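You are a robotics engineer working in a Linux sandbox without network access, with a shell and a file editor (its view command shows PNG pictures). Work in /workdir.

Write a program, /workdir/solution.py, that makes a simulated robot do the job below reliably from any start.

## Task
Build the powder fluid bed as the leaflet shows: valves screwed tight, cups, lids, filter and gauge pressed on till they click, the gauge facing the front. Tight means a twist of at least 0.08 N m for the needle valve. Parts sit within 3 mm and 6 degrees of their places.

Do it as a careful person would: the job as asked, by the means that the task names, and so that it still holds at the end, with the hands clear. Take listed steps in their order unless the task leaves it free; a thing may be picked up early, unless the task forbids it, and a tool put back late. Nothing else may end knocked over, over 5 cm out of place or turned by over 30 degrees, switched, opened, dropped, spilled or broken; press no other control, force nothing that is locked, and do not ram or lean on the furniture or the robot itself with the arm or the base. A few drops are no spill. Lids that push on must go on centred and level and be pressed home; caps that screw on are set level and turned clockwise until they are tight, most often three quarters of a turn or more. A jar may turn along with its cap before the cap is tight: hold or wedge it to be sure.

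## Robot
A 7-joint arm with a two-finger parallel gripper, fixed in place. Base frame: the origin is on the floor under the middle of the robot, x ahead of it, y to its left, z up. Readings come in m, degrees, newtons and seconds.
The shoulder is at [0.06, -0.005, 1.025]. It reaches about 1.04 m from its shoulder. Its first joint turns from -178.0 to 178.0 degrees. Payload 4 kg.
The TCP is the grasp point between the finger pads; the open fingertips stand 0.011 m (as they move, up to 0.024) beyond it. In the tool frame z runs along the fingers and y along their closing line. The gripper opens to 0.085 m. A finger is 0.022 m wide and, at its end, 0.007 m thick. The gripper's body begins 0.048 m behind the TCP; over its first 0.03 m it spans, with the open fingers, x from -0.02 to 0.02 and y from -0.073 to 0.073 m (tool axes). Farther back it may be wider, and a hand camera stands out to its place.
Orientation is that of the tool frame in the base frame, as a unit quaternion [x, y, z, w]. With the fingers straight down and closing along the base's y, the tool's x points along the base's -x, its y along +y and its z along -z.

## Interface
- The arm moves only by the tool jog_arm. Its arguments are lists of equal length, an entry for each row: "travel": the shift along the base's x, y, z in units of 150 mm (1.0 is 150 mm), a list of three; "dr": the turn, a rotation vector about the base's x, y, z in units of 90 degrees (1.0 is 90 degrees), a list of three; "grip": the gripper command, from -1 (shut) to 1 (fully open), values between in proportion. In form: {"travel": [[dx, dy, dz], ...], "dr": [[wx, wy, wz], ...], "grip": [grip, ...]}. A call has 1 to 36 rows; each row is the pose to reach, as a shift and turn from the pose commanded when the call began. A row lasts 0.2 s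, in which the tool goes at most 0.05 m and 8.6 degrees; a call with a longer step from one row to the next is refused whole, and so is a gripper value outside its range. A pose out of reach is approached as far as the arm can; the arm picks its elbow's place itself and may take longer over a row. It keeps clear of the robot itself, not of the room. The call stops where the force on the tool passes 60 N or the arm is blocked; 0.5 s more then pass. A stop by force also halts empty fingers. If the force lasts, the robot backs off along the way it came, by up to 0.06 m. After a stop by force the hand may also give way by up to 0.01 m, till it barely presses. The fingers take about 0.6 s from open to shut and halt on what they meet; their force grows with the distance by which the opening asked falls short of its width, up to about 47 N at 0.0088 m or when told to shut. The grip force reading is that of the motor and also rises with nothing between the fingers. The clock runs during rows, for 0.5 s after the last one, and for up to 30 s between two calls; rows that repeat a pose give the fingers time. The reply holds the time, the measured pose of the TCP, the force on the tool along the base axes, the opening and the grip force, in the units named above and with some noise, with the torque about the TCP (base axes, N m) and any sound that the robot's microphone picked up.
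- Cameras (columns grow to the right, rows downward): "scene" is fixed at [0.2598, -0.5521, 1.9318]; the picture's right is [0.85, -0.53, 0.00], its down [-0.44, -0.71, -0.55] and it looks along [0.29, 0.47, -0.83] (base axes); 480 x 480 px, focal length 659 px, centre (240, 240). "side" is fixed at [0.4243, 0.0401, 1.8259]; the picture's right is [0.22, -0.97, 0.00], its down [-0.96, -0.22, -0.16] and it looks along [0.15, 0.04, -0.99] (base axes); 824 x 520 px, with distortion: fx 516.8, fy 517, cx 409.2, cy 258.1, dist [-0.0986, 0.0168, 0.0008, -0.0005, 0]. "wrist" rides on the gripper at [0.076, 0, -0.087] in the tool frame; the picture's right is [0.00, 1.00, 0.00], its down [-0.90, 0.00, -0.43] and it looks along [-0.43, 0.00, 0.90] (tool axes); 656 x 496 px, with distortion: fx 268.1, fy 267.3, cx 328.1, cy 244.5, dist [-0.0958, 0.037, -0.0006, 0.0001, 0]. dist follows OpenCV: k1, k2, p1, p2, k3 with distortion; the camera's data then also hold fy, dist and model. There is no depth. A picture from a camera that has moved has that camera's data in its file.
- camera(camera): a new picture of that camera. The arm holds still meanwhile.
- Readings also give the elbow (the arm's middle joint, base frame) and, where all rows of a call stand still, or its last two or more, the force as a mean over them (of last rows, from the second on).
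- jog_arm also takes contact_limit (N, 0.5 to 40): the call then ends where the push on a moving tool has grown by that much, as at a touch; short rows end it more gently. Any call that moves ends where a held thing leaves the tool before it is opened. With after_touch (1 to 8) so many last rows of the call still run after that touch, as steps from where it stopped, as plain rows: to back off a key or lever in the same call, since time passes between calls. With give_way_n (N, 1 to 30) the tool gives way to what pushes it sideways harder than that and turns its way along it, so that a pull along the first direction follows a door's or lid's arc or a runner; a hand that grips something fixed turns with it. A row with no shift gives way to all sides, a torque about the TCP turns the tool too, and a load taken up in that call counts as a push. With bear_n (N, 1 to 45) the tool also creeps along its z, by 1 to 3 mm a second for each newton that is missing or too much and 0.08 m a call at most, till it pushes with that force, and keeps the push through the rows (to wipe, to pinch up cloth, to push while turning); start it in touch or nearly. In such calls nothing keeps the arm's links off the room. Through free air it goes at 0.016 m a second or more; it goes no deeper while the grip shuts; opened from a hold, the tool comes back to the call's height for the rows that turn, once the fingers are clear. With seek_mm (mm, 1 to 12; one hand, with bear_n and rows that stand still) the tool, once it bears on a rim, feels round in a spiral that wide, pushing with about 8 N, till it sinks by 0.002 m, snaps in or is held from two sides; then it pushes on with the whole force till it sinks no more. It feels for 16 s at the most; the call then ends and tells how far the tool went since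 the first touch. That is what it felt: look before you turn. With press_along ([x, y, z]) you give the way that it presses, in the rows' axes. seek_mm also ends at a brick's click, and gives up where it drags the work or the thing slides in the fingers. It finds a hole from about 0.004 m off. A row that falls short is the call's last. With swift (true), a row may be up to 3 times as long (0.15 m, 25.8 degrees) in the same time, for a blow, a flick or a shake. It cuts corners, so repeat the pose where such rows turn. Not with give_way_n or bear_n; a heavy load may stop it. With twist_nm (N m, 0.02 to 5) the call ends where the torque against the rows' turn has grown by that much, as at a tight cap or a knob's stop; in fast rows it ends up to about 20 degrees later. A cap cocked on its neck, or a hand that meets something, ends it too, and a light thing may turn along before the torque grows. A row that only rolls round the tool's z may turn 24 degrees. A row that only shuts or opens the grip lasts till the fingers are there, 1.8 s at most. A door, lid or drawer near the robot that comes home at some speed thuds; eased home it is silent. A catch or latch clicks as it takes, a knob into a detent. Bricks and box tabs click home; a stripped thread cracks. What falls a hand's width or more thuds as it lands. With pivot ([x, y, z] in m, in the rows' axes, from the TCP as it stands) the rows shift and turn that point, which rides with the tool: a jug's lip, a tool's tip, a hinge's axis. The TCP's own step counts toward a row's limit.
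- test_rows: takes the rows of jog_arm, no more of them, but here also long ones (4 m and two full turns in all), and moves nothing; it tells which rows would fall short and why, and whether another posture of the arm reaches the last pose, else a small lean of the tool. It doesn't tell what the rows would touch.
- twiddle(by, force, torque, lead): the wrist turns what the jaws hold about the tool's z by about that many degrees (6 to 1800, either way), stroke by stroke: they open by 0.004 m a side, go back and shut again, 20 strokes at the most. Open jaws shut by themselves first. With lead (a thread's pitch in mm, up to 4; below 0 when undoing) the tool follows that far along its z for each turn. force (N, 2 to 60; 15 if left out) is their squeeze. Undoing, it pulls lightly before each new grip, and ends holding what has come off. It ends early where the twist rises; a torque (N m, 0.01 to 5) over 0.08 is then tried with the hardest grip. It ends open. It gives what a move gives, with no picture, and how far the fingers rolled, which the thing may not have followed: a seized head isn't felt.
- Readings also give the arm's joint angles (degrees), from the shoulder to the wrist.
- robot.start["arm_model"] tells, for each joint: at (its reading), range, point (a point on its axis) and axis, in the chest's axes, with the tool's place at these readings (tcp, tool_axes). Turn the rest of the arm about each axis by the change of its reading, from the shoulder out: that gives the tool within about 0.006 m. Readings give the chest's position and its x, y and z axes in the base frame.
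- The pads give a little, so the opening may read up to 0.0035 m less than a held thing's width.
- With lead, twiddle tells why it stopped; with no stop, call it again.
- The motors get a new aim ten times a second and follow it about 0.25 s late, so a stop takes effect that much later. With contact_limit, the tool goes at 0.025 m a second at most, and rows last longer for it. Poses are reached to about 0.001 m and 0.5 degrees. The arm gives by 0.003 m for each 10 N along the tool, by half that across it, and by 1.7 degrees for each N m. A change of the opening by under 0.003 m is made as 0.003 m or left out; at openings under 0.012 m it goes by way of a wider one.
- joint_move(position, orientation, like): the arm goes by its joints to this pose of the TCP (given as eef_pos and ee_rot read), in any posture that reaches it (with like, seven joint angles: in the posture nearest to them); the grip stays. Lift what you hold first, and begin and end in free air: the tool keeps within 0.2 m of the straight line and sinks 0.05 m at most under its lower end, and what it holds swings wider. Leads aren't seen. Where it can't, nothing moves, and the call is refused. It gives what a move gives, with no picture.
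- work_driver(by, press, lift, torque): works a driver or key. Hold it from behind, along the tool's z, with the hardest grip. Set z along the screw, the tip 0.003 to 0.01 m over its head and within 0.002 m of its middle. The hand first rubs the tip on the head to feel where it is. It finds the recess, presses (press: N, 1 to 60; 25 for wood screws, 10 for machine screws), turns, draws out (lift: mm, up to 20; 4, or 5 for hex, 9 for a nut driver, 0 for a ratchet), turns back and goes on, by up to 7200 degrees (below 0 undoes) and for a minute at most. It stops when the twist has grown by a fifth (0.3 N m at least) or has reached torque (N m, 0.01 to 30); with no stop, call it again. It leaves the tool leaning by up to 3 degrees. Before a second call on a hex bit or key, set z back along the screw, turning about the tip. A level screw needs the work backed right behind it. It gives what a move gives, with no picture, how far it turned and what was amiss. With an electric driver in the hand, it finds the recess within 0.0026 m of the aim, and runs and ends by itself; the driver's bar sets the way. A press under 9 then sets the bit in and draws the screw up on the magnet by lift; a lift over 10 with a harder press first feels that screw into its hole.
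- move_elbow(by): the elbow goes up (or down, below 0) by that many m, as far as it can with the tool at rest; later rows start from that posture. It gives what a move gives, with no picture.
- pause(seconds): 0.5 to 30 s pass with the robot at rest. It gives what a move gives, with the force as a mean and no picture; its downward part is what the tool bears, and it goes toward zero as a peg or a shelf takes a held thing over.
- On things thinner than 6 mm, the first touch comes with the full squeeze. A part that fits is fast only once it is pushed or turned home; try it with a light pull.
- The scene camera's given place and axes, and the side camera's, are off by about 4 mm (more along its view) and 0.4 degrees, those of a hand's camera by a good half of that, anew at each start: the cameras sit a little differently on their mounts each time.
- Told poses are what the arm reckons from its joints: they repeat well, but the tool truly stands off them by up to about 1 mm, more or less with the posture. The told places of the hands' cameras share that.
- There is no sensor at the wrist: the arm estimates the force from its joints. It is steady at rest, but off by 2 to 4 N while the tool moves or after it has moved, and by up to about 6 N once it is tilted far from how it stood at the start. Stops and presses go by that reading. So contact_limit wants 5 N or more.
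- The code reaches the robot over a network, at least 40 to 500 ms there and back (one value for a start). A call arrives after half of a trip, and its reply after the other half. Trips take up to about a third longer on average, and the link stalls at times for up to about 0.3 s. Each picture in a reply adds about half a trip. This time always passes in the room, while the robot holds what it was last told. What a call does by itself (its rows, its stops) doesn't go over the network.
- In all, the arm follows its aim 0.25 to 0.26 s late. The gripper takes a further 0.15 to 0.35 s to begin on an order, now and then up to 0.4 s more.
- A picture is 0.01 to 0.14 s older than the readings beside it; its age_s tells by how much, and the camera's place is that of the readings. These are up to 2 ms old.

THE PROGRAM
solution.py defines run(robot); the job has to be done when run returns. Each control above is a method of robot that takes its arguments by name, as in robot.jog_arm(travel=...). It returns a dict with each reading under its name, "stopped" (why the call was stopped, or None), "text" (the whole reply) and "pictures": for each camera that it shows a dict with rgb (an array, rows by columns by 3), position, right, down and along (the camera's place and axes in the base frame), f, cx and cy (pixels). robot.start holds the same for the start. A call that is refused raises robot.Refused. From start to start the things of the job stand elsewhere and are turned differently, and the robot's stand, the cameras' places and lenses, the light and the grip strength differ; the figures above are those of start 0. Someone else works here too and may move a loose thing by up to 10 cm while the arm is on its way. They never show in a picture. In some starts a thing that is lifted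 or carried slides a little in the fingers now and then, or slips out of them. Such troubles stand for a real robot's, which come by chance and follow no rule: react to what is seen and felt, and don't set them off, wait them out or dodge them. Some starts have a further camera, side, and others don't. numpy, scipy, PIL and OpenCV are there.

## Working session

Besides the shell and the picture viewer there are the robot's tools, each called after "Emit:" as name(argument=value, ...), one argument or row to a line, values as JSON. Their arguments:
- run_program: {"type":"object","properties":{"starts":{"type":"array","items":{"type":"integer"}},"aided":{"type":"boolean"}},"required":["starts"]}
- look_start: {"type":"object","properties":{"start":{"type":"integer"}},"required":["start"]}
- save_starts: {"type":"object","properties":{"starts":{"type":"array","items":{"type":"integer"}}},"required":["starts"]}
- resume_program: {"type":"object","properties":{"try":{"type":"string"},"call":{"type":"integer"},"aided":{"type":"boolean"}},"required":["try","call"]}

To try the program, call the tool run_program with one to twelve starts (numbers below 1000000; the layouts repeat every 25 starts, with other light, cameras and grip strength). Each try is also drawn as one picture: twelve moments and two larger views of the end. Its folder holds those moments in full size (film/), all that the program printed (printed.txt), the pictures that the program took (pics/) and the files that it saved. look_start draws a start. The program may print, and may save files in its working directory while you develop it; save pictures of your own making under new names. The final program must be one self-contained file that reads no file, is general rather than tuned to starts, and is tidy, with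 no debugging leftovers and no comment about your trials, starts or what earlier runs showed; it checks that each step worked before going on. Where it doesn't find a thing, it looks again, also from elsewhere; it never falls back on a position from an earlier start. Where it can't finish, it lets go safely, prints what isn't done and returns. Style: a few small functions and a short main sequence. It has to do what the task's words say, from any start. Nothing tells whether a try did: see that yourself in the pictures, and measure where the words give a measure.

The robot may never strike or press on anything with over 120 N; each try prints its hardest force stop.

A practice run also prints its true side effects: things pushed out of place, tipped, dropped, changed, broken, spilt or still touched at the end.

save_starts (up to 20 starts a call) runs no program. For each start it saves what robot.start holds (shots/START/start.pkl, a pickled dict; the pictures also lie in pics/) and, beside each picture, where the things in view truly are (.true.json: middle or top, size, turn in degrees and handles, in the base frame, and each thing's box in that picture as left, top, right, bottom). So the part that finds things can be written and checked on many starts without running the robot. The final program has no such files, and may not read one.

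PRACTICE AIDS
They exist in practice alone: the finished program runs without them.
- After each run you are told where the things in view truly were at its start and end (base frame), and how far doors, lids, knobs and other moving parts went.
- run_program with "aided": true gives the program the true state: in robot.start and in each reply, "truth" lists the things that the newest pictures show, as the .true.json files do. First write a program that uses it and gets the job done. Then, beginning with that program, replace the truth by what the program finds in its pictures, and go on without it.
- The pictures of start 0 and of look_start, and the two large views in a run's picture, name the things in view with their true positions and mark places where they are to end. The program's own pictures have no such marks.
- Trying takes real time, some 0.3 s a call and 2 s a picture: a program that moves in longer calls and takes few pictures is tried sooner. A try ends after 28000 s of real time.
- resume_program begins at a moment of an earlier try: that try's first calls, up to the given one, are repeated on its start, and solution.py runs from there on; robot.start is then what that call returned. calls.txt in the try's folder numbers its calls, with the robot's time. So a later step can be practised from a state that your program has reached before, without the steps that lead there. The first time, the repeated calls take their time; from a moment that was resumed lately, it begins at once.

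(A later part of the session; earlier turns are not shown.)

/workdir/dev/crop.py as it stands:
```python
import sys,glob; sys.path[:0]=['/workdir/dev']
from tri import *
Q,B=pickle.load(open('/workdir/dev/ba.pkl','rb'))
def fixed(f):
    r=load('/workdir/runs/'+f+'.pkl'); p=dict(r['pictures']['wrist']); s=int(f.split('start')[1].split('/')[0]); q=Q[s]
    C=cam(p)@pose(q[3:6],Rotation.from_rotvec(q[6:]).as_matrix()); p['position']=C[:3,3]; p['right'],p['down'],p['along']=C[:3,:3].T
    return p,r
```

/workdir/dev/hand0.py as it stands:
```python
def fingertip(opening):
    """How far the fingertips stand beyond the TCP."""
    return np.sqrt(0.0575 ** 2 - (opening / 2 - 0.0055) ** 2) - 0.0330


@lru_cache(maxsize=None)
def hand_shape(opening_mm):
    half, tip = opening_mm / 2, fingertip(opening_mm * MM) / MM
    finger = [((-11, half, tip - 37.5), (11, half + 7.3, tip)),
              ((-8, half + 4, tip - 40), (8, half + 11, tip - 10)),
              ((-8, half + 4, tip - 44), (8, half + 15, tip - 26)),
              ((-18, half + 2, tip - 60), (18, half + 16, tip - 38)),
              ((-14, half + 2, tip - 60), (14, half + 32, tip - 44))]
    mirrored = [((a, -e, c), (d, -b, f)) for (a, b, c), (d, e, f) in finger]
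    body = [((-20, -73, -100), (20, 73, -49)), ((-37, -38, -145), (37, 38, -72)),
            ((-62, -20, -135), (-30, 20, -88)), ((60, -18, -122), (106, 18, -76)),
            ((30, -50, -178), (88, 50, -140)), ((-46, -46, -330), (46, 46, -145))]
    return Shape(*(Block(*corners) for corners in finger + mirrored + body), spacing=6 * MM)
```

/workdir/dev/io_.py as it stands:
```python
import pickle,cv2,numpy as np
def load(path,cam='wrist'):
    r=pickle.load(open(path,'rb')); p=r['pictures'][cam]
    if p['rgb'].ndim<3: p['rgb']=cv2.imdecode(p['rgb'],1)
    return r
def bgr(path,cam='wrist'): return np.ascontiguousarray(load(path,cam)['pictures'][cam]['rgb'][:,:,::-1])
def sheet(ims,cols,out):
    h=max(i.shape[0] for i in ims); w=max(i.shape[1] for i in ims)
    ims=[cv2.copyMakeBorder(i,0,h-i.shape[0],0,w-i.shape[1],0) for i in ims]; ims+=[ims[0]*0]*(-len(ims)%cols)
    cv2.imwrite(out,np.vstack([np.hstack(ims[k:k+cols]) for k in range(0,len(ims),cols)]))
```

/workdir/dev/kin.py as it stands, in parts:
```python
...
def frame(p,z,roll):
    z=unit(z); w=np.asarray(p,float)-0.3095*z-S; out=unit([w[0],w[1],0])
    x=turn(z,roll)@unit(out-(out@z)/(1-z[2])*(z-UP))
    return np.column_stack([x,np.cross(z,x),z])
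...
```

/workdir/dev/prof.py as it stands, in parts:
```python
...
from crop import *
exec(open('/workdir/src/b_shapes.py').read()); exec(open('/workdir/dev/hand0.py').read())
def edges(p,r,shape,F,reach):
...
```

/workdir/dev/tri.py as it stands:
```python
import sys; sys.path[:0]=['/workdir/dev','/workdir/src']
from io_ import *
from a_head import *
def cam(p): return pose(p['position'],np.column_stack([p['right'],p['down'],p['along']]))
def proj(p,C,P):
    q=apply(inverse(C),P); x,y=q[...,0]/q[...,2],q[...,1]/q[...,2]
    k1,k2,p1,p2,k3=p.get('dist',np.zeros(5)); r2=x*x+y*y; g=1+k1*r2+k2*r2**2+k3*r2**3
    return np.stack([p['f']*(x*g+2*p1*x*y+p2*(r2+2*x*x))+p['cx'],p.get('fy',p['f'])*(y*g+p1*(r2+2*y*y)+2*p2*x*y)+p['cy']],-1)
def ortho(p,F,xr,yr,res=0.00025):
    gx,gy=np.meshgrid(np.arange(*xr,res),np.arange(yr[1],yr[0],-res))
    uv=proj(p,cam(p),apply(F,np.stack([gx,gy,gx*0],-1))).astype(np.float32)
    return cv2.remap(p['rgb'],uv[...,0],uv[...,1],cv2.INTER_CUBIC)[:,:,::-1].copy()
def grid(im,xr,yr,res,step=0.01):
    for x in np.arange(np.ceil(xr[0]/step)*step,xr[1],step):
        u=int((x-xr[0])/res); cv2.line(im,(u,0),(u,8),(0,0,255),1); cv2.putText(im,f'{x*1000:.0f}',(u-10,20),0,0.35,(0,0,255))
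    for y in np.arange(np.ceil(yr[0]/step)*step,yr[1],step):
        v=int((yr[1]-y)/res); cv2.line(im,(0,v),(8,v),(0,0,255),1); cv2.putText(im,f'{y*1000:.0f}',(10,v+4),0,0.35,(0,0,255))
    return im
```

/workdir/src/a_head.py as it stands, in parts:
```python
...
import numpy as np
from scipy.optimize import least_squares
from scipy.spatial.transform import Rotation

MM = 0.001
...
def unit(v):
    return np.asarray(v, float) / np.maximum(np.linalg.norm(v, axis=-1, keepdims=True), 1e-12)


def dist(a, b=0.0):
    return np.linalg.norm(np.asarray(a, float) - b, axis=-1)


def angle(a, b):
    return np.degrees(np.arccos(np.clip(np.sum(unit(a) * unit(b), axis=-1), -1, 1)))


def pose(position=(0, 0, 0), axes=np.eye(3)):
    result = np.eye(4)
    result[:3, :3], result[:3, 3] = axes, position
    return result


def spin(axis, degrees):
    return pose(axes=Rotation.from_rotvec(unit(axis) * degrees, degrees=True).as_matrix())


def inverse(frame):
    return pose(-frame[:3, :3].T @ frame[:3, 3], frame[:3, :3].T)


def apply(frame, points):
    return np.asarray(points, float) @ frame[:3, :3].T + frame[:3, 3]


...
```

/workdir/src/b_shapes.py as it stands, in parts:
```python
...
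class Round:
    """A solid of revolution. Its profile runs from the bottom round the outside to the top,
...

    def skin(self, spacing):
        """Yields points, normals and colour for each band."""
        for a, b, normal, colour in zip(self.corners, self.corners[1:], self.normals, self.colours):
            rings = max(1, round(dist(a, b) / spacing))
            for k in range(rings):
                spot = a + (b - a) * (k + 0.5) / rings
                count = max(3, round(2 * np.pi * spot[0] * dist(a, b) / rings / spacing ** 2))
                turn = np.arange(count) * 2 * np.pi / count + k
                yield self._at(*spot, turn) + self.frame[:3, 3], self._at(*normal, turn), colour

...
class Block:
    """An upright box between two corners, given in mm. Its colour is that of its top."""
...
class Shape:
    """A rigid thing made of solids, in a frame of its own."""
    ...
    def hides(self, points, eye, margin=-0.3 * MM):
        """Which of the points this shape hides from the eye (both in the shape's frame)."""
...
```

View /workdir/v/a.png

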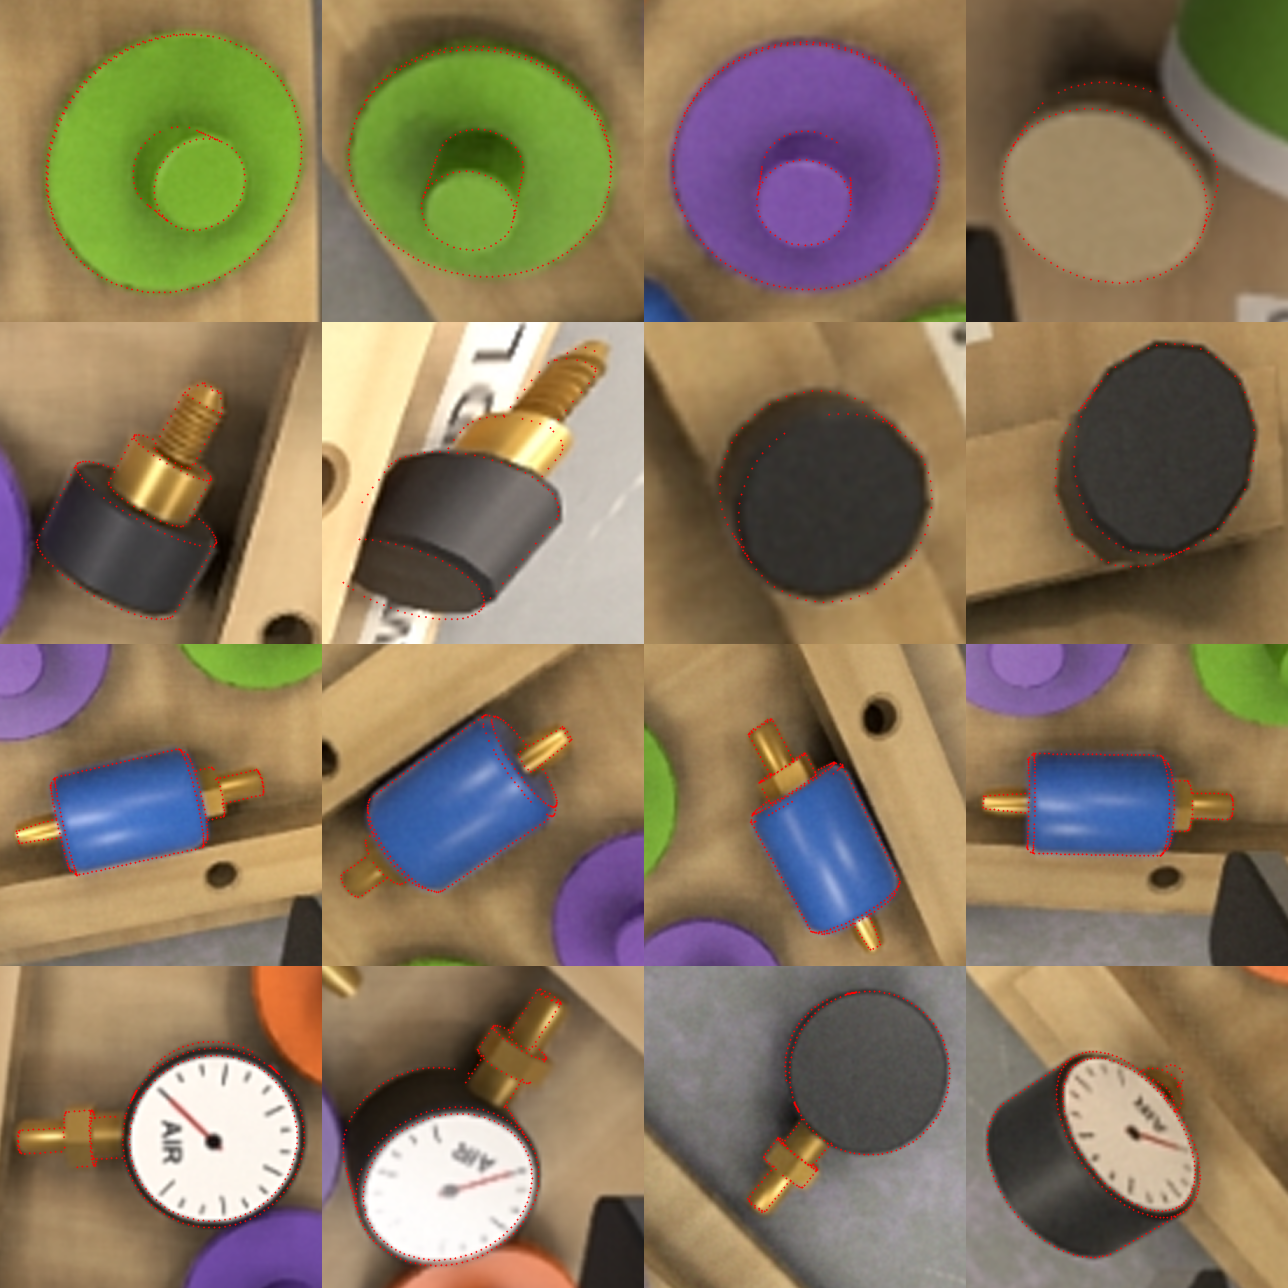

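```bash
cd /workdir && cat > src/c_models.py <<'EOF'


# ---------------------------------------------------------------- the kit and the hand, in mm

HUES = ("purple", "orange", "green")
SOCKETS = {hue: (x, 30) for hue, x in zip(HUES, (-56, 30, 116))}
VALVE_PORTS = [(x, -41) for x, _ in SOCKETS.values()]
PORTS = {"filter": (-130, -36), "gauge": (-130, 35)}
RACK_HOLES = [(-45, 80), (45, 80), (-60, -68), (0, -68), (60, -68)]
PEDESTALS = [(-66, -68), (0, -68), (66, -68)]
BOARD_TOP, RACK_TOP, PEDESTAL_TOP, PORT_TOP, STEM = 12, 27, 18, 38, 12


def at(spot, height=0):
    return pose(np.array([*spot, height]) * MM)


def turned(colour, *corners):
    return [(radius, height, colour) for radius, height in corners]


def cup_shape(hue):
    return Shape(Round(turned("white", (21.5, 0), (25.5, 0), (25.5, 27), (24.8, 29)) + turned(hue, (24.8, 64))
                       + turned("white", (24.8, 72), (20.7, 72))
                       + turned("hollow", (20.7, 27), (15.5, 27), (15.5, 23), (21.5, 23), (21.5, 0))))


def base_shape():
    sockets = [Round(turned(hue, (0, 24), (27.2, 24), (27.2, 33.3), (20.8, 33.3))
                     + turned("grey", (20.8, 49.6), (18.4, 49.6), (18.4, 46), (3.9, 46))
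                     + turned("black", (0, 46)), at(spot)) for hue, spot in SOCKETS.items()]
    ports = [Round(turned("brass", (0, 24), (9, 24), (9, 37.8), (5.2, 37.8), (4.1, 36.3))
                   + turned("hollow", (4.1, 25), (0, 25)), at(spot)) for spot in VALVE_PORTS + list(PORTS.values())]
    return Shape(Block((-160, -70, 0), (160, 70, 24)), *sockets, *ports, spacing=3.5 * MM)


def board_shape(*solids):
    return Shape(Block((-100, -110, 0), (100, 110, BOARD_TOP), "wood"), *solids, spacing=4 * MM)


SHAPES = {
    "valve": Shape(Round(turned("brass", (0, 0), (1.6, 0), (3.4, 2.5), (3.4, 12), (7, 12), (7, 20))
                         + turned("black", (12.7, 20), (12.7, 34), (0, 34))), spacing=1.5 * MM),
    "disc": Shape(Round(turned("cream", (0, 0), (16.8, 0), (16.8, 10), (0, 10))), spacing=2 * MM),
    "filter": Shape(Round(turned("brass", (0, 0), (2.7, 0), (3.6, 1.2), (3.6, 12), (6.8, 12), (6.8, 18))
                          + turned("blue", (12.6, 18), (13.9, 19.3), (13.9, 53.7), (12.6, 55), (3.2, 55))
                          + turned("brass", (3.2, 60), (2.2, 67), (0, 67))), spacing=2 * MM),
    "gauge": Shape(Round(turned("brass", (0, 0), (2.6, 0), (3.4, 1.2), (3.4, 12), (6.6, 12), (6.6, 17.5),
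                                (4.8, 17.5), (4.8, 27), (0, 27))),
                   Round(turned("black", (0, -10), (19.9, -10), (19.9, 10), (18.3, 10)) + turned("white", (0, 10)),
                         at((0, 0), 45) @ spin(X, 90)), spacing=2 * MM),
    **{f"{hue} cup": cup_shape(hue) for hue in HUES},
    **{f"{hue} lid": Shape(Round(turned(hue, (0, 0), (19.5, 0), (19.5, 8), (25.9, 8), (25.9, 11.8),
                                        (8.7, 11.8), (8.7, 26.6), (0, 26.6)))) for hue in HUES},
    "base": base_shape(),
    "rack board": board_shape(*(Block((-85, y - 11, 0), (85, y + 11, RACK_TOP), "wood") for y in (-68, 80))),
    "cup board": board_shape(*(Round(turned("wood", (0, 0), (12, 0), (12, PEDESTAL_TOP), (0, PEDESTAL_TOP)), at(spot))
                               for spot in PEDESTALS)),
}


EOF
cat dev/hand0.py >> src/c_models.py
cat > dev/col.py <<'EOF'
import sys,glob; sys.path[:0]=['/workdir/dev']
from crop import *
for f in ('b_shapes','c_models'): exec(open(f'/workdir/src/{f}.py').read())
def hsv(rgb): return cv2.cvtColor(np.asarray(rgb,np.float32).reshape(-1,1,3),cv2.COLOR_RGB2HSV)[:,0]
D={}
for s in (1,2,4,6,16,23):
    T={}
    fs=sorted(glob.glob(f'runs/006_start{s}/*.pkl'))
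    for f in fs:
        for t in load(f)['truth']: T[t['name'],tuple(t['centre'])]=t
    gs=[]
    for f in fs:
        p,r=fixed(f[5:-4]); C=cam(p); tool=pose(r['last']['eef_pos'],Rotation.from_quat(r['last']['ee_rot']).as_matrix()); img=p['rgb'].astype(np.float32)
        sub=img[:270:3,::3].reshape(-1,3); h=hsv(sub); g=np.median(sub[(h[:,1]<0.25)&(h[:,2]>50)],0); gs.append(g)
        things=[]
        for t in T.values():
            n=t['name']; F=pose([*t['centre'][:2],t['foot_top_z'][0]])@spin(Z,t['yaw'])
            if t['tilt']>2: continue
            if 'cup' in n.split()[-1] or n=='cup lid':
                uv=proj(p,C,np.array(t['centre'])); k='purple cup' if 'powder' in n else 'purple lid'
            else: k={'fluid bed base':'base','porous disc':'disc','needle valve':'valve','air gauge':'gauge','air filter':'filter','valve and lid board':'rack board','cup and disc board':'cup board'}[n]
            things.append((k,F))
        for k,F in things:
            sh=SHAPES[k]; sel=np.random.RandomState(0).permutation(len(sh.points))[:(2500 if k=='base' else 500)]; W=apply(F,sh.points[sel]); N=sh.normals[sel]@F[:3,:3].T; col=sh.colours[sel]
            uv=proj(p,C,W); ok=(uv>4).all(1)&(uv<[650,275]).all(1)&(angle(W-C[:3,3],C[:3,2])<58)&(angle(N,C[:3,3]-W)<65)
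            W,uv,col=W[ok],uv[ok],col[ok]
            if not len(W): continue
            for k2,F2 in things:
                ok=~SHAPES[k2].hides(apply(inverse(F2),W),apply(inverse(F2),C[:3,3])); W,uv,col=W[ok],uv[ok],col[ok]
            px=img[uv[:,1].round().astype(int),uv[:,0].round().astype(int)]/g
            for c in set(col):
                v=px[col==c]; name=c if c else 'plate'
                if c=='purple' and k!='base' :
                    hh=hsv(np.median(v,0))[0,0]; name='orange' if hh<45 else 'green' if hh<160 else 'purple'
                if k in('gauge',) and c=='white': name='face'
                if k=='base' and c=='hollow': continue
                D.setdefault(name,{}).setdefault(s,[]).append(v)
    gs=np.array(gs); print(s,'grey',(gs/gs.mean(1)[:,None]).mean(0).round(3),(gs/gs.mean(1)[:,None]).std(0).round(3),gs.mean(1).round().astype(int))
for c in D:
    h=hsv(np.vstack([np.vstack(v) for v in D[c].values()]))
    print(f'{c:7s}',len(h),' H',np.percentile(h[:,0],[5,25,50,75,95]).round(),' S',np.percentile(h[:,1],[5,25,50,75,95]).round(2),' V',np.percentile(h[:,2],[5,25,50,75,95]).round(2))
for c in ('wood','cream','brass'):
    print(c,[np.median(hsv(np.vstack(v)),0).round(2).tolist() for v in D[c].values()])
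pickle.dump(D,open('dev/col.pkl','wb'))
EOF
time python3 dev/col.py 2>&1 | sed 's/000000[0-9]*//g; s/99999[0-9]*//g'
```

```text
Traceback (most recent call last):
  File "/workdir/dev/col.py", line 21, in <module>
    else: k={'fluid bed base':'base','porous disc':'disc','needle valve':'valve','air gauge':'gauge','air filter':'filter','valve and lid board':'rack board','cup and disc board':'cup board'}[n]
            ~~~~~~~~~~~~~~~~~~~~~~~~~~~~~~~~~~~~~~~~~~~~~~~~~~~~~~~~~~~~~~~~~~~~~~~~~~~~~~~~~~~~~~~~~~~~~~~~~~~~~~~~~~~~~~~~~~~~~~~~~~~~~~~~~~~~~~~~~~~~~~~~~~~~~~~~~~~~~~~~~~~~~~~~~~~~~~~~~~~^^^
KeyError: 'fluid bed leaflet'
real	0m0.988s
user	0m0.993s
sys	0m0.096s
```

```bash
cd /workdir
sed -i "s/if t\['tilt'\]>2: continue/if t['tilt']>2 or n not in ('fluid bed base','porous disc','needle valve','air gauge','air filter','valve and lid board','cup and disc board','powder cup','cup lid'): continue/" dev/col.py; time python3 dev/col.py 2>&1 | sed 's/000000[0-9]*//g; s/99999[0-9]*//g'; python3 - <<'EOF'
import sys,glob; sys.path[:0]=['/workdir/dev']
from io_ import *
seen=set()
for f in sorted(glob.glob('runs/00[356]*/*.pkl')):
    r=pickle.load(open(f,'rb'))
    for t in r['truth']:
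        if t['name'] not in ('fluid bed base','porous disc','needle valve','air gauge','air filter','valve and lid board','cup and disc board','powder cup','cup lid'):
            k=(f.split('/')[1],t['name'],tuple(t['centre']))
            if k not in seen: seen.add(k); print(k[0],{a:b for a,b in t.items() if a!='box'})
EOF
```

```text
1 grey [1.044 0.992 0.964] [0.008 0.003 0.01 ] [106 100 105 110  85  74  96 111 114 124 128 134]
2 grey [1.079 1.005 0.916] [0.006 0.002 0.006] [119 132 121 133 115 112 122 154 130 123 115 151 152 150]
4 grey [1.016 1.012 0.971] [0.005 0.004 0.004] [120 117 118 132 115 103 115 148 136 123 138 153 145 152]
6 grey [1.034 1.001 0.966] [0.006 0.003 0.007] [135 142 146 153 131 126 141 174 173 169 166 139 183 190 170 153]
16 grey [1.005 0.995 1.   ] [0.006 0.003 0.007] [123 113 119 124 103  97 113 161 149 132 158 148 159 169]
23 grey [1.011 0.996 0.993] [0.004 0.003 0.004] [103 105  98 102  98  87 102 142 111 129 119 111 120 130 124 138]
plate   21445  H [ 31. 201. 221. 240. 300.]  S [0.01 0.02 0.03 0.04 0.07]  V [0.53 0.81 0.96 1.09 1.27]
orange  5894  H [18. 20. 22. 24. 28.]  S [0.41 0.59 0.68 0.74 0.86]  V [0.94 1.32 1.46 1.66 1.83]
grey    2893  H [ 20. 206. 220. 236. 269.]  S [0.01 0.02 0.03 0.05 0.21]  V [0.48 0.75 0.92 1.07 1.23]
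purple  6623  H [261. 263. 264. 265. 280.]  S [0.27 0.43 0.49 0.52 0.55]  V [0.67 1.02 1.18 1.3  1.5 ]
brass   858  H [33. 37. 39. 40. 52.]  S [0.23 0.47 0.58 0.63 0.81]  V [0.44 0.64 0.85 1.18 1.71]
green   6928  H [78. 87. 88. 89. 91.]  S [0.39 0.56 0.64 0.69 0.74]  V [0.65 0.99 1.14 1.27 1.58]
white   1689  H [23. 33. 36. 39. 73.]  S [0.03 0.07 0.12 0.16 0.37]  V [0.72 1.04 1.3  1.6  1.91]
wood    9503  H [32. 35. 36. 37. 44.]  S [0.14 0.35 0.38 0.42 0.48]  V [0.62 1.01 1.24 1.41 1.68]
cream   12563  H [36. 40. 41. 43. 45.]  S [0.26 0.28 0.29 0.31 0.43]  V [0.86 1.55 1.69 1.8  2.1 ]
hollow  1729  H [27. 33. 37. 40. 47.]  S [0.07 0.11 0.14 0.21 0.37]  V [0.22 0.31 0.56 0.77 1.17]
black   9080  H [  6.  29.  40. 281. 346.]  S [0.01 0.02 0.03 0.19 0.4 ]  V [0.28 0.37 0.49 0.59 0.88]
blue    1608  H [ 39. 220. 222. 224. 243.]  S [0.15 0.44 0.6  0.66 0.7 ]  V [0.65 0.85 1.04 1.25 1.48]
face    358  H [22. 27. 31. 34. 44.]  S [0.06 0.11 0.14 0.15 0.26]  V [0.76 1.21 1.29 1.42 1.44]
wood [[35.36000061035156, 0.38, 1.25], [36.43000030517578, 0.37, 1.24], [35.43000030517578, 0.37, 1.28], [36.290000915527344, 0.37, 1.2100000381469727], [35.779998779296875, 0.38, 1.2100000381469727], [35.290000915527344, 0.38, 1.24]]
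cream [[41.939998626708984, 0.31, 1.67], [42.290000915527344, 0.28, 1.64], [40.43000030517578, 0.28, 1.7200000286102295], [43.470001220703125, 0.28, 1.65], [40.720001220703125, 0.3, 1.65], [41.189998626708984, 0.3, 1.76]]
brass [[38.86000061035156, 0.6, 0.8600000143051147], [38.849998474121094, 0.56, 0.76], [38.75, 0.550000011920929, 0.8600000143051147], [38.599998474121094, 0.57, 0.87], [38.7599983215332, 0.56, 0.87], [38.279998779296875, 0.57, 0.8600000143051147]]
003_start0 {'name': 'fluid bed leaflet', 'centre': [0.981, 0.18, 0.873], 'size': [0.42, 0.193, 0.265], 'yaw': -82.0, 'tilt': 0, 'foot_top_z': [0.74, 1.005]}
006_start1 {'name': 'fluid bed leaflet', 'centre': [0.937, 0.026, 0.873], 'size': [0.42, 0.193, 0.265], 'yaw': -95.0, 'tilt': 0, 'foot_top_z': [0.74, 1.005]}
006_start16 {'name': 'fluid bed leaflet', 'centre': [0.931, 0.117, 0.873], 'size': [0.42, 0.193, 0.265], 'yaw': -79.0, 'tilt': 0, 'foot_top_z': [0.74, 1.005]}
006_start23 {'name': 'fluid bed leaflet', 'centre': [0.986, 0.005, 0.873], 'size': [0.42, 0.193, 0.265], 'yaw': -74.0, 'tilt': 0, 'foot_top_z': [0.74, 1.005]}
006_start4 {'name': 'fluid bed leaflet', 'centre': [0.927, -0.024, 0.873], 'size': [0.42, 0.193, 0.265], 'yaw': -83.0, 'tilt': 0, 'foot_top_z': [0.74, 1.005]}
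006_start6 {'name': 'fluid bed leaflet', 'centre': [0.876, 0.046, 0.873], 'size': [0.42, 0.193, 0.265], 'yaw': -90.0, 'tilt': 0, 'foot_top_z': [0.74, 1.005]}
real	0m6.874s
user	0m6.626s
sys	0m0.193s
```

```bash
cd /workdir && python3 - <<'EOF'
s=open('src/b_shapes.py').read()
s=s.replace('''    def skin(self, spacing):
        ticks =''','''    def entry(self, eye, rays):
        """How far each ray goes until it enters the box."""
        ends = (np.array([self.low, self.high])[:, None] - eye) / (rays + 1e-12)
        near, far = ends.min(0).max(-1), ends.max(0).min(-1)
        return np.where((0 < near) & (near < far), near, np.inf)

    def skin(self, spacing):
        ticks =''')
open('src/b_shapes.py','w').write(s)
s=open('src/a_head.py').read()
s=s.replace("from scipy.optimize import least_squares\n","")
open('src/a_head.py','w').write(s)
EOF
cat > src/d_view.py <<'EOF'


# ---------------------------------------------------------------- pictures

ANY_HUE = (-9, 369)
COLOURS = {  # ranges of hue, saturation and brightness, with the grey of the table as 1
    "purple": ((245, 295), (0.28, 1), (0.3, 9)),
    "orange": ((8, 27), (0.48, 1), (0.5, 9)),
    "green": ((65, 115), (0.35, 1), (0.25, 9)),
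    "blue": ((205, 235), (0.33, 1), (0.3, 9)),
    "brass": ((33, 52), (0.50, 1), (0.3, 9)),
    "wood": ((29, 39), (0.31, 0.52), (0.6, 1.9)),
    "cream": ((38, 56), (0.20, 0.35), (1.25, 9)),
    "white": (ANY_HUE, (0, 0.20), (1.0, 9)),
    "paper": (ANY_HUE, (0, 0.22), (1.35, 9)),
    "black": (ANY_HUE, (0, 0.24), (0, 0.66)),
    "grey": (ANY_HUE, (0, 0.12), (0.55, 1.4)),
}
SOFTNESS = (4, 0.07, 0.15)


class View:
    """A picture of the hand camera. The mount is the measured correction of its told place."""

    def __init__(self, picture, tool, opening, mount, cast=None):
        self.told = pose(picture["position"], np.column_stack([picture[k] for k in ("right", "down", "along")]))
        self.lens = np.array([[picture["f"], 0, picture["cx"]], [0, picture.get("fy", picture["f"]), picture["cy"]],
                              [0, 0, 1]])
        self.distortion = np.array(picture.get("dist", np.zeros(5)), float)
        self.rgb, self.tool, self.layers = picture["rgb"].astype(np.float32), tool, {}
        self.size = np.array(self.rgb.shape[1::-1])
        self.remount(mount)
        self.hand_depth = self._hand_depth(opening)
        self.free = np.isinf(self.hand_depth)
        self._balance(cast)

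    def remount(self, mount):
        self.frame = self.told @ mount
        self.eye = self.frame[:3, 3]

    def _hand_depth(self, opening):
        grid = np.stack(np.meshgrid(*(np.arange(1.5, n, 4) for n in self.size)), -1)
        rays, eye = self.rays(grid) @ self.tool[:3, :3], apply(inverse(self.tool), self.eye)
        depth = np.min([block.entry(eye, rays) for block in hand_shape(round(opening / MM)).solids], axis=0)
        depth = cv2.erode(np.minimum(depth, 9).reshape(grid.shape[:2]), np.ones((3, 3)))
        return cv2.resize(np.where(depth < 9, depth, np.inf), tuple(self.size), interpolation=cv2.INTER_NEAREST)

    def _balance(self, cast):
        smooth = cv2.GaussianBlur(self.rgb, (0, 0), 0.8)
        pixels = smooth[self.free][::7]
        self.cast = np.ones(3) if cast is None else cast
        for limit in (0.25, 0.12) if cast is None else (0.12,):
            even = pixels / self.cast
            saturation = 1 - even.min(1) / (even.max(1) + 1e-6)
            plain = (saturation <= max(limit, np.percentile(saturation, 5))) & (even.max(1) > 0.5 * np.median(even))
            grey = np.median(pixels[plain], axis=0)
            self.cast = grey / grey.mean() if cast is None else cast
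        self.hsv = cv2.cvtColor((smooth / (self.cast * grey.mean())).astype(np.float32), cv2.COLOR_RGB2HSV)

    def layer(self, colour):
        """How much each pixel has this colour, from 0 to 1."""
        if colour not in self.layers:
            result = np.ones(self.hsv.shape[:2], np.float32)
            for channel, (low, high), soft in zip(cv2.split(self.hsv), COLOURS[colour], SOFTNESS):
                inside = np.minimum(channel - low if low > 0 else 9, high - channel if high < 1 or high > 1 else 9)
                result *= np.clip(0.5 + inside / soft, 0, 1)
            self.layers[colour] = result
        return self.layers[colour]

    def project(self, points, frame=None):
        local = apply(inverse(self.frame if frame is None else frame), points)
        flat = np.clip(local[..., :2] / np.maximum(local[..., 2:], 1e-4), -1.7, 1.7)
        k1, k2, p1, p2, k3 = self.distortion
        square = np.sum(flat ** 2, -1, keepdims=True)
        bent = flat * (1 + square * (k1 + square * (k2 + square * k3)) + 2 * (flat @ [p2, p1])[..., None])
        return (bent + square * [p2, p1]) * np.diag(self.lens)[:2] + self.lens[:2, 2]

    def rays(self, pixels):
        flat = cv2.undistortPoints(np.reshape(pixels, (-1, 1, 2)).astype(float), self.lens, self.distortion)[:, 0]
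        return unit(np.column_stack([flat, np.ones(len(flat))])) @ self.frame[:3, :3].T

    def on_level(self, pixels, height):
        rays = self.rays(pixels)
        return self.eye + rays * (height - self.eye[2]) / np.minimum(rays[:, 2:], -1e-3)

    def sees(self, points, others=()):
        pixels = self.project(points)
        seen = np.all((pixels > 4) & (pixels < self.size - 5), -1) & ((points - self.eye) @ self.frame[:3, 2] > 0)
        column, row = np.clip(pixels, 0, self.size - 1).astype(int).T
        seen &= dist(points, self.eye) < self.hand_depth[row, column]
        for thing in others:
            if seen.any():
                rays, offset = unit(points - self.eye), thing.middle - self.eye
                near = np.flatnonzero(seen & (dist(np.cross(rays, offset)) < thing.shape.radius))
                back = inverse(thing.frame)
                seen[near] = ~thing.shape.hides(apply(back, points[near]), apply(back, self.eye))
        return seen


def sample(image, pixels):
    flat = np.asarray(pixels, np.float32).reshape(len(pixels), -1, 2)
    return cv2.remap(image, flat, None, cv2.INTER_LINEAR).reshape(*pixels.shape[:-1], *image.shape[2:])
EOF
cat > build.py <<'EOF'
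import glob,sys
src=''.join(open(f).read() for f in sorted(glob.glob('/workdir/src/*.py')))
open('/workdir/dev/core.py','w').write(src)
if len(sys.argv)>1: open('/workdir/solution.py','w').write(src+''.join('\n\n'+open(f).read() for f in sys.argv[1:] if f!='final'))
EOF
python3 build.py; cat > dev/dv.py <<'EOF'
import os; os.environ['OMP_NUM_THREADS']=os.environ['OPENBLAS_NUM_THREADS']='1'
import sys,glob,time; sys.path[:0]=['/workdir/dev']
from core import *
from io_ import *
Q,B=pickle.load(open('/workdir/dev/ba.pkl','rb'))
def toolof(last): return pose(last['eef_pos'],Rotation.from_quat(last['ee_rot']).as_matrix())
def getview(f,mount=True,cast=None):
    r=load('/workdir/runs/'+f+'.pkl'); s=int(f.split('start')[1].split('/')[0])
    M=pose(Q[s][3:6],Rotation.from_rotvec(Q[s][6:]).as_matrix()) if mount is True and s in Q else np.eye(4) if isinstance(mount,bool) else mount
    v=View(r['pictures']['wrist'],toolof(r['last']),r['last']['width'],M,cast); v.truth=r.get('truth'); return v
def img(v): return np.ascontiguousarray(v.rgb[:,:,::-1].astype(np.uint8))
EOF
python3 - <<'EOF'
import sys; sys.path[:0]=['/workdir/dev']
from dv import *
ims=[]
for g in ('g85','g40','g00'):
    t=time.time(); v=getview('005_start0/'+g); print(time.time()-t)
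    im=(255*(img(v)/255)**0.6).astype(np.uint8); c,_=cv2.findContours((~v.free).astype(np.uint8),cv2.RETR_LIST,cv2.CHAIN_APPROX_NONE); cv2.drawContours(im,c,-1,(0,0,255),1); ims.append(im)
sh=hand_shape(85); print(len(sh.points))
from tri import proj,cam
for k in (1,2,3,4):
    r=load(f'runs/005_start0/h{k}s.pkl','scene'); p=r['pictures']['scene']; T=toolof(r['last']); im=cv2.resize(np.ascontiguousarray(p['rgb'][190:354,140:304,::-1]),None,fx=3,fy=3,interpolation=cv2.INTER_CUBIC)
    for b in sh.solids:
        c=np.array(list(itertools.product(*zip(b.low,b.high)))); uv=(proj(p,cam(p),apply(T,c))-[140,190])*3
        cv2.polylines(im,[cv2.convexHull(uv.astype(np.int32))],True,(0,0,255),1)
    ims.append(im)
sheet([np.hstack(ims[:3]),np.hstack(ims[3:])],1,'v/a.png')
EOF
```

```text
0.08380436897277832
0.08432412147521973
0.0712893009185791
5977
```

View /workdir/v/a.png

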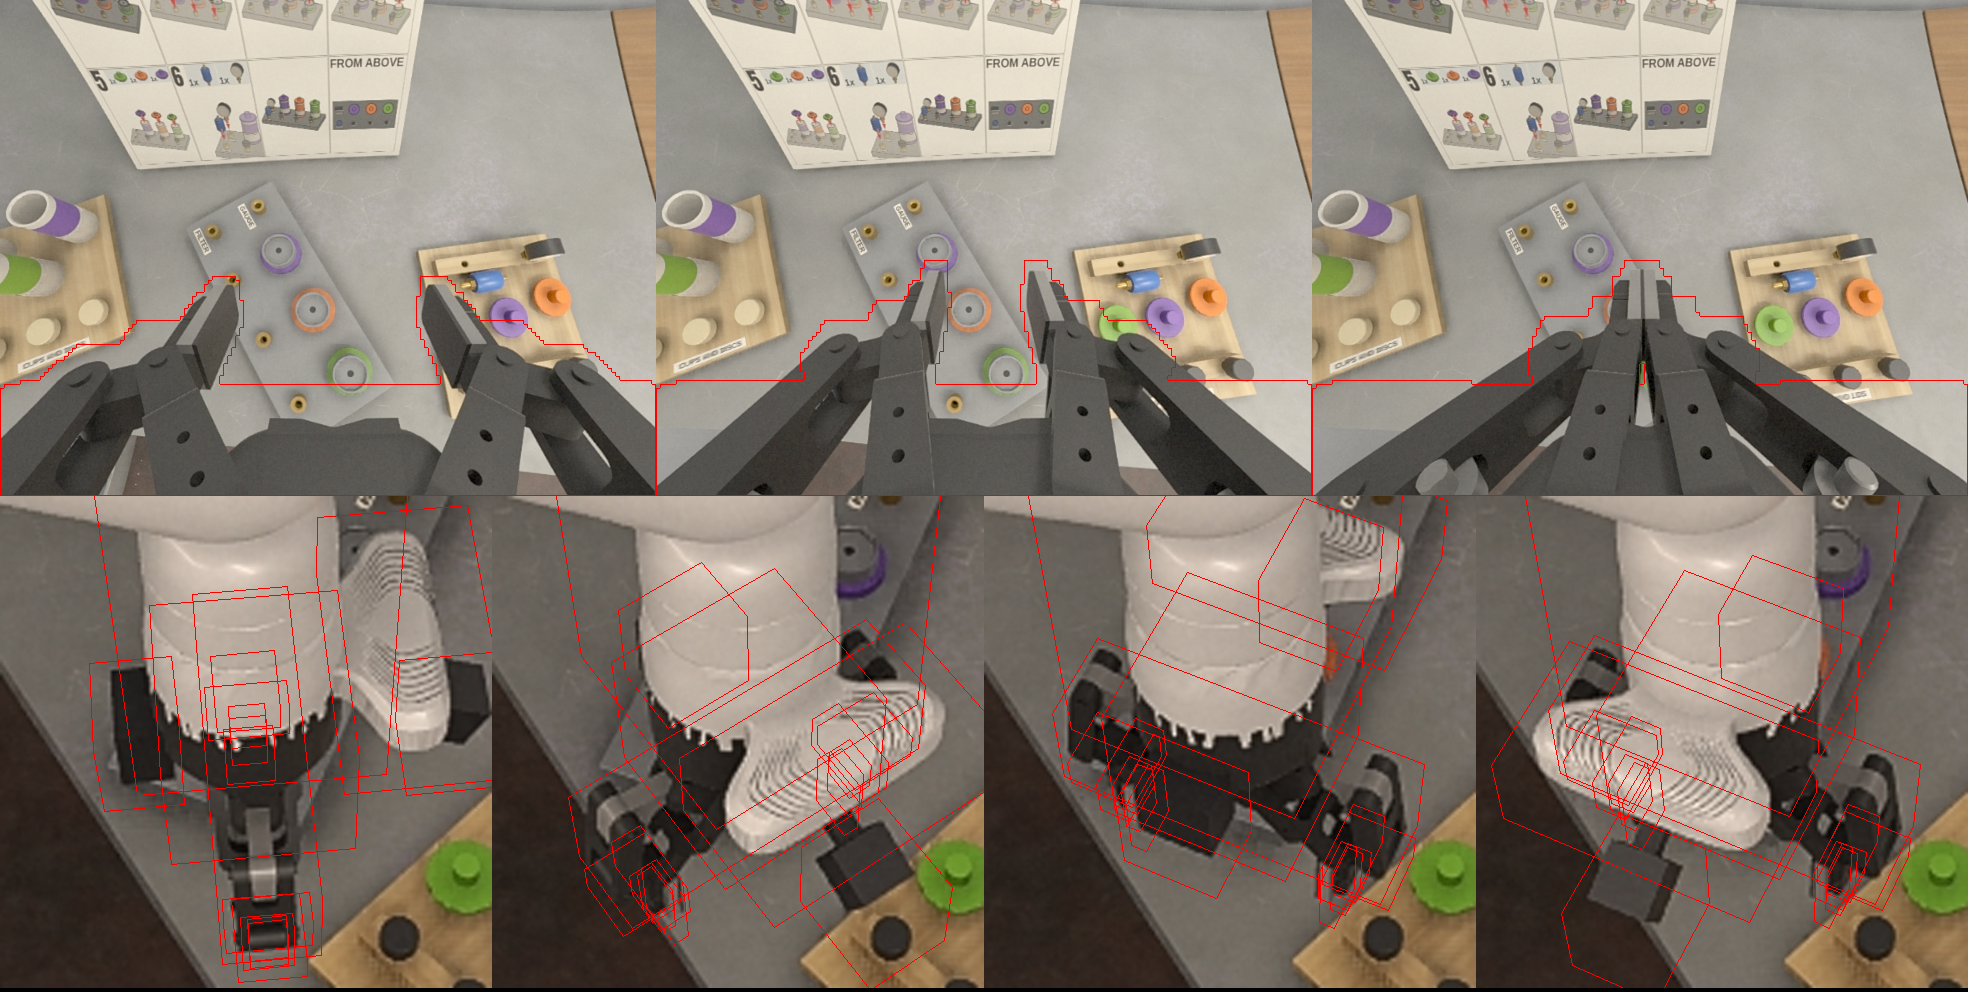

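```bash
cd /workdir; ls -la; wc -l src/*.py dev/*.py; cat build.py
```

```text
total 48
drwxr-xr-x  9 agent agent 4096 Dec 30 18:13 .
drwxr-xr-x 22 root  root  4096 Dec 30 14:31 ..
-rw-r--r--  1 agent agent  267 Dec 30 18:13 build.py
drwxr-xr-x  3 agent agent 4096 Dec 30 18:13 dev
drwxr-xr-x  2 agent agent 4096 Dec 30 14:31 pics
drwxr-xr-x 11 agent agent 4096 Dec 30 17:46 runs
drwxr-xr-x 27 agent agent 4096 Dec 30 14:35 shots
-rw-r--r--  1 agent agent 1970 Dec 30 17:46 solution.py
drwxr-xr-x  2 agent agent 4096 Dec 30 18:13 src
drwxr-xr-x  3 agent agent 4096 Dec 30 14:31 start0
drwxr-xr-x  2 agent agent 4096 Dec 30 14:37 v
   57 src/a_head.py
  152 src/b_shapes.py
   79 src/c_models.py
  102 src/d_view.py
   35 dev/ba.py
   44 dev/col.py
  390 dev/core.py
    7 dev/crop.py
   11 dev/dv.py
   18 dev/hand0.py
   10 dev/io_.py
   18 dev/kin.py
   40 dev/motion0.py
   51 dev/motion1.py
   80 dev/prof.py
   18 dev/tri.py
 1112 total
import glob,sys
src=''.join(open(f).read() for f in sorted(glob.glob('/workdir/src/*.py')))
open('/workdir/dev/core.py','w').write(src)
if len(sys.argv)>1: open('/workdir/solution.py','w').write(src+''.join('\n\n'+open(f).read() for f in sys.argv[1:] if f!='final'))
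```

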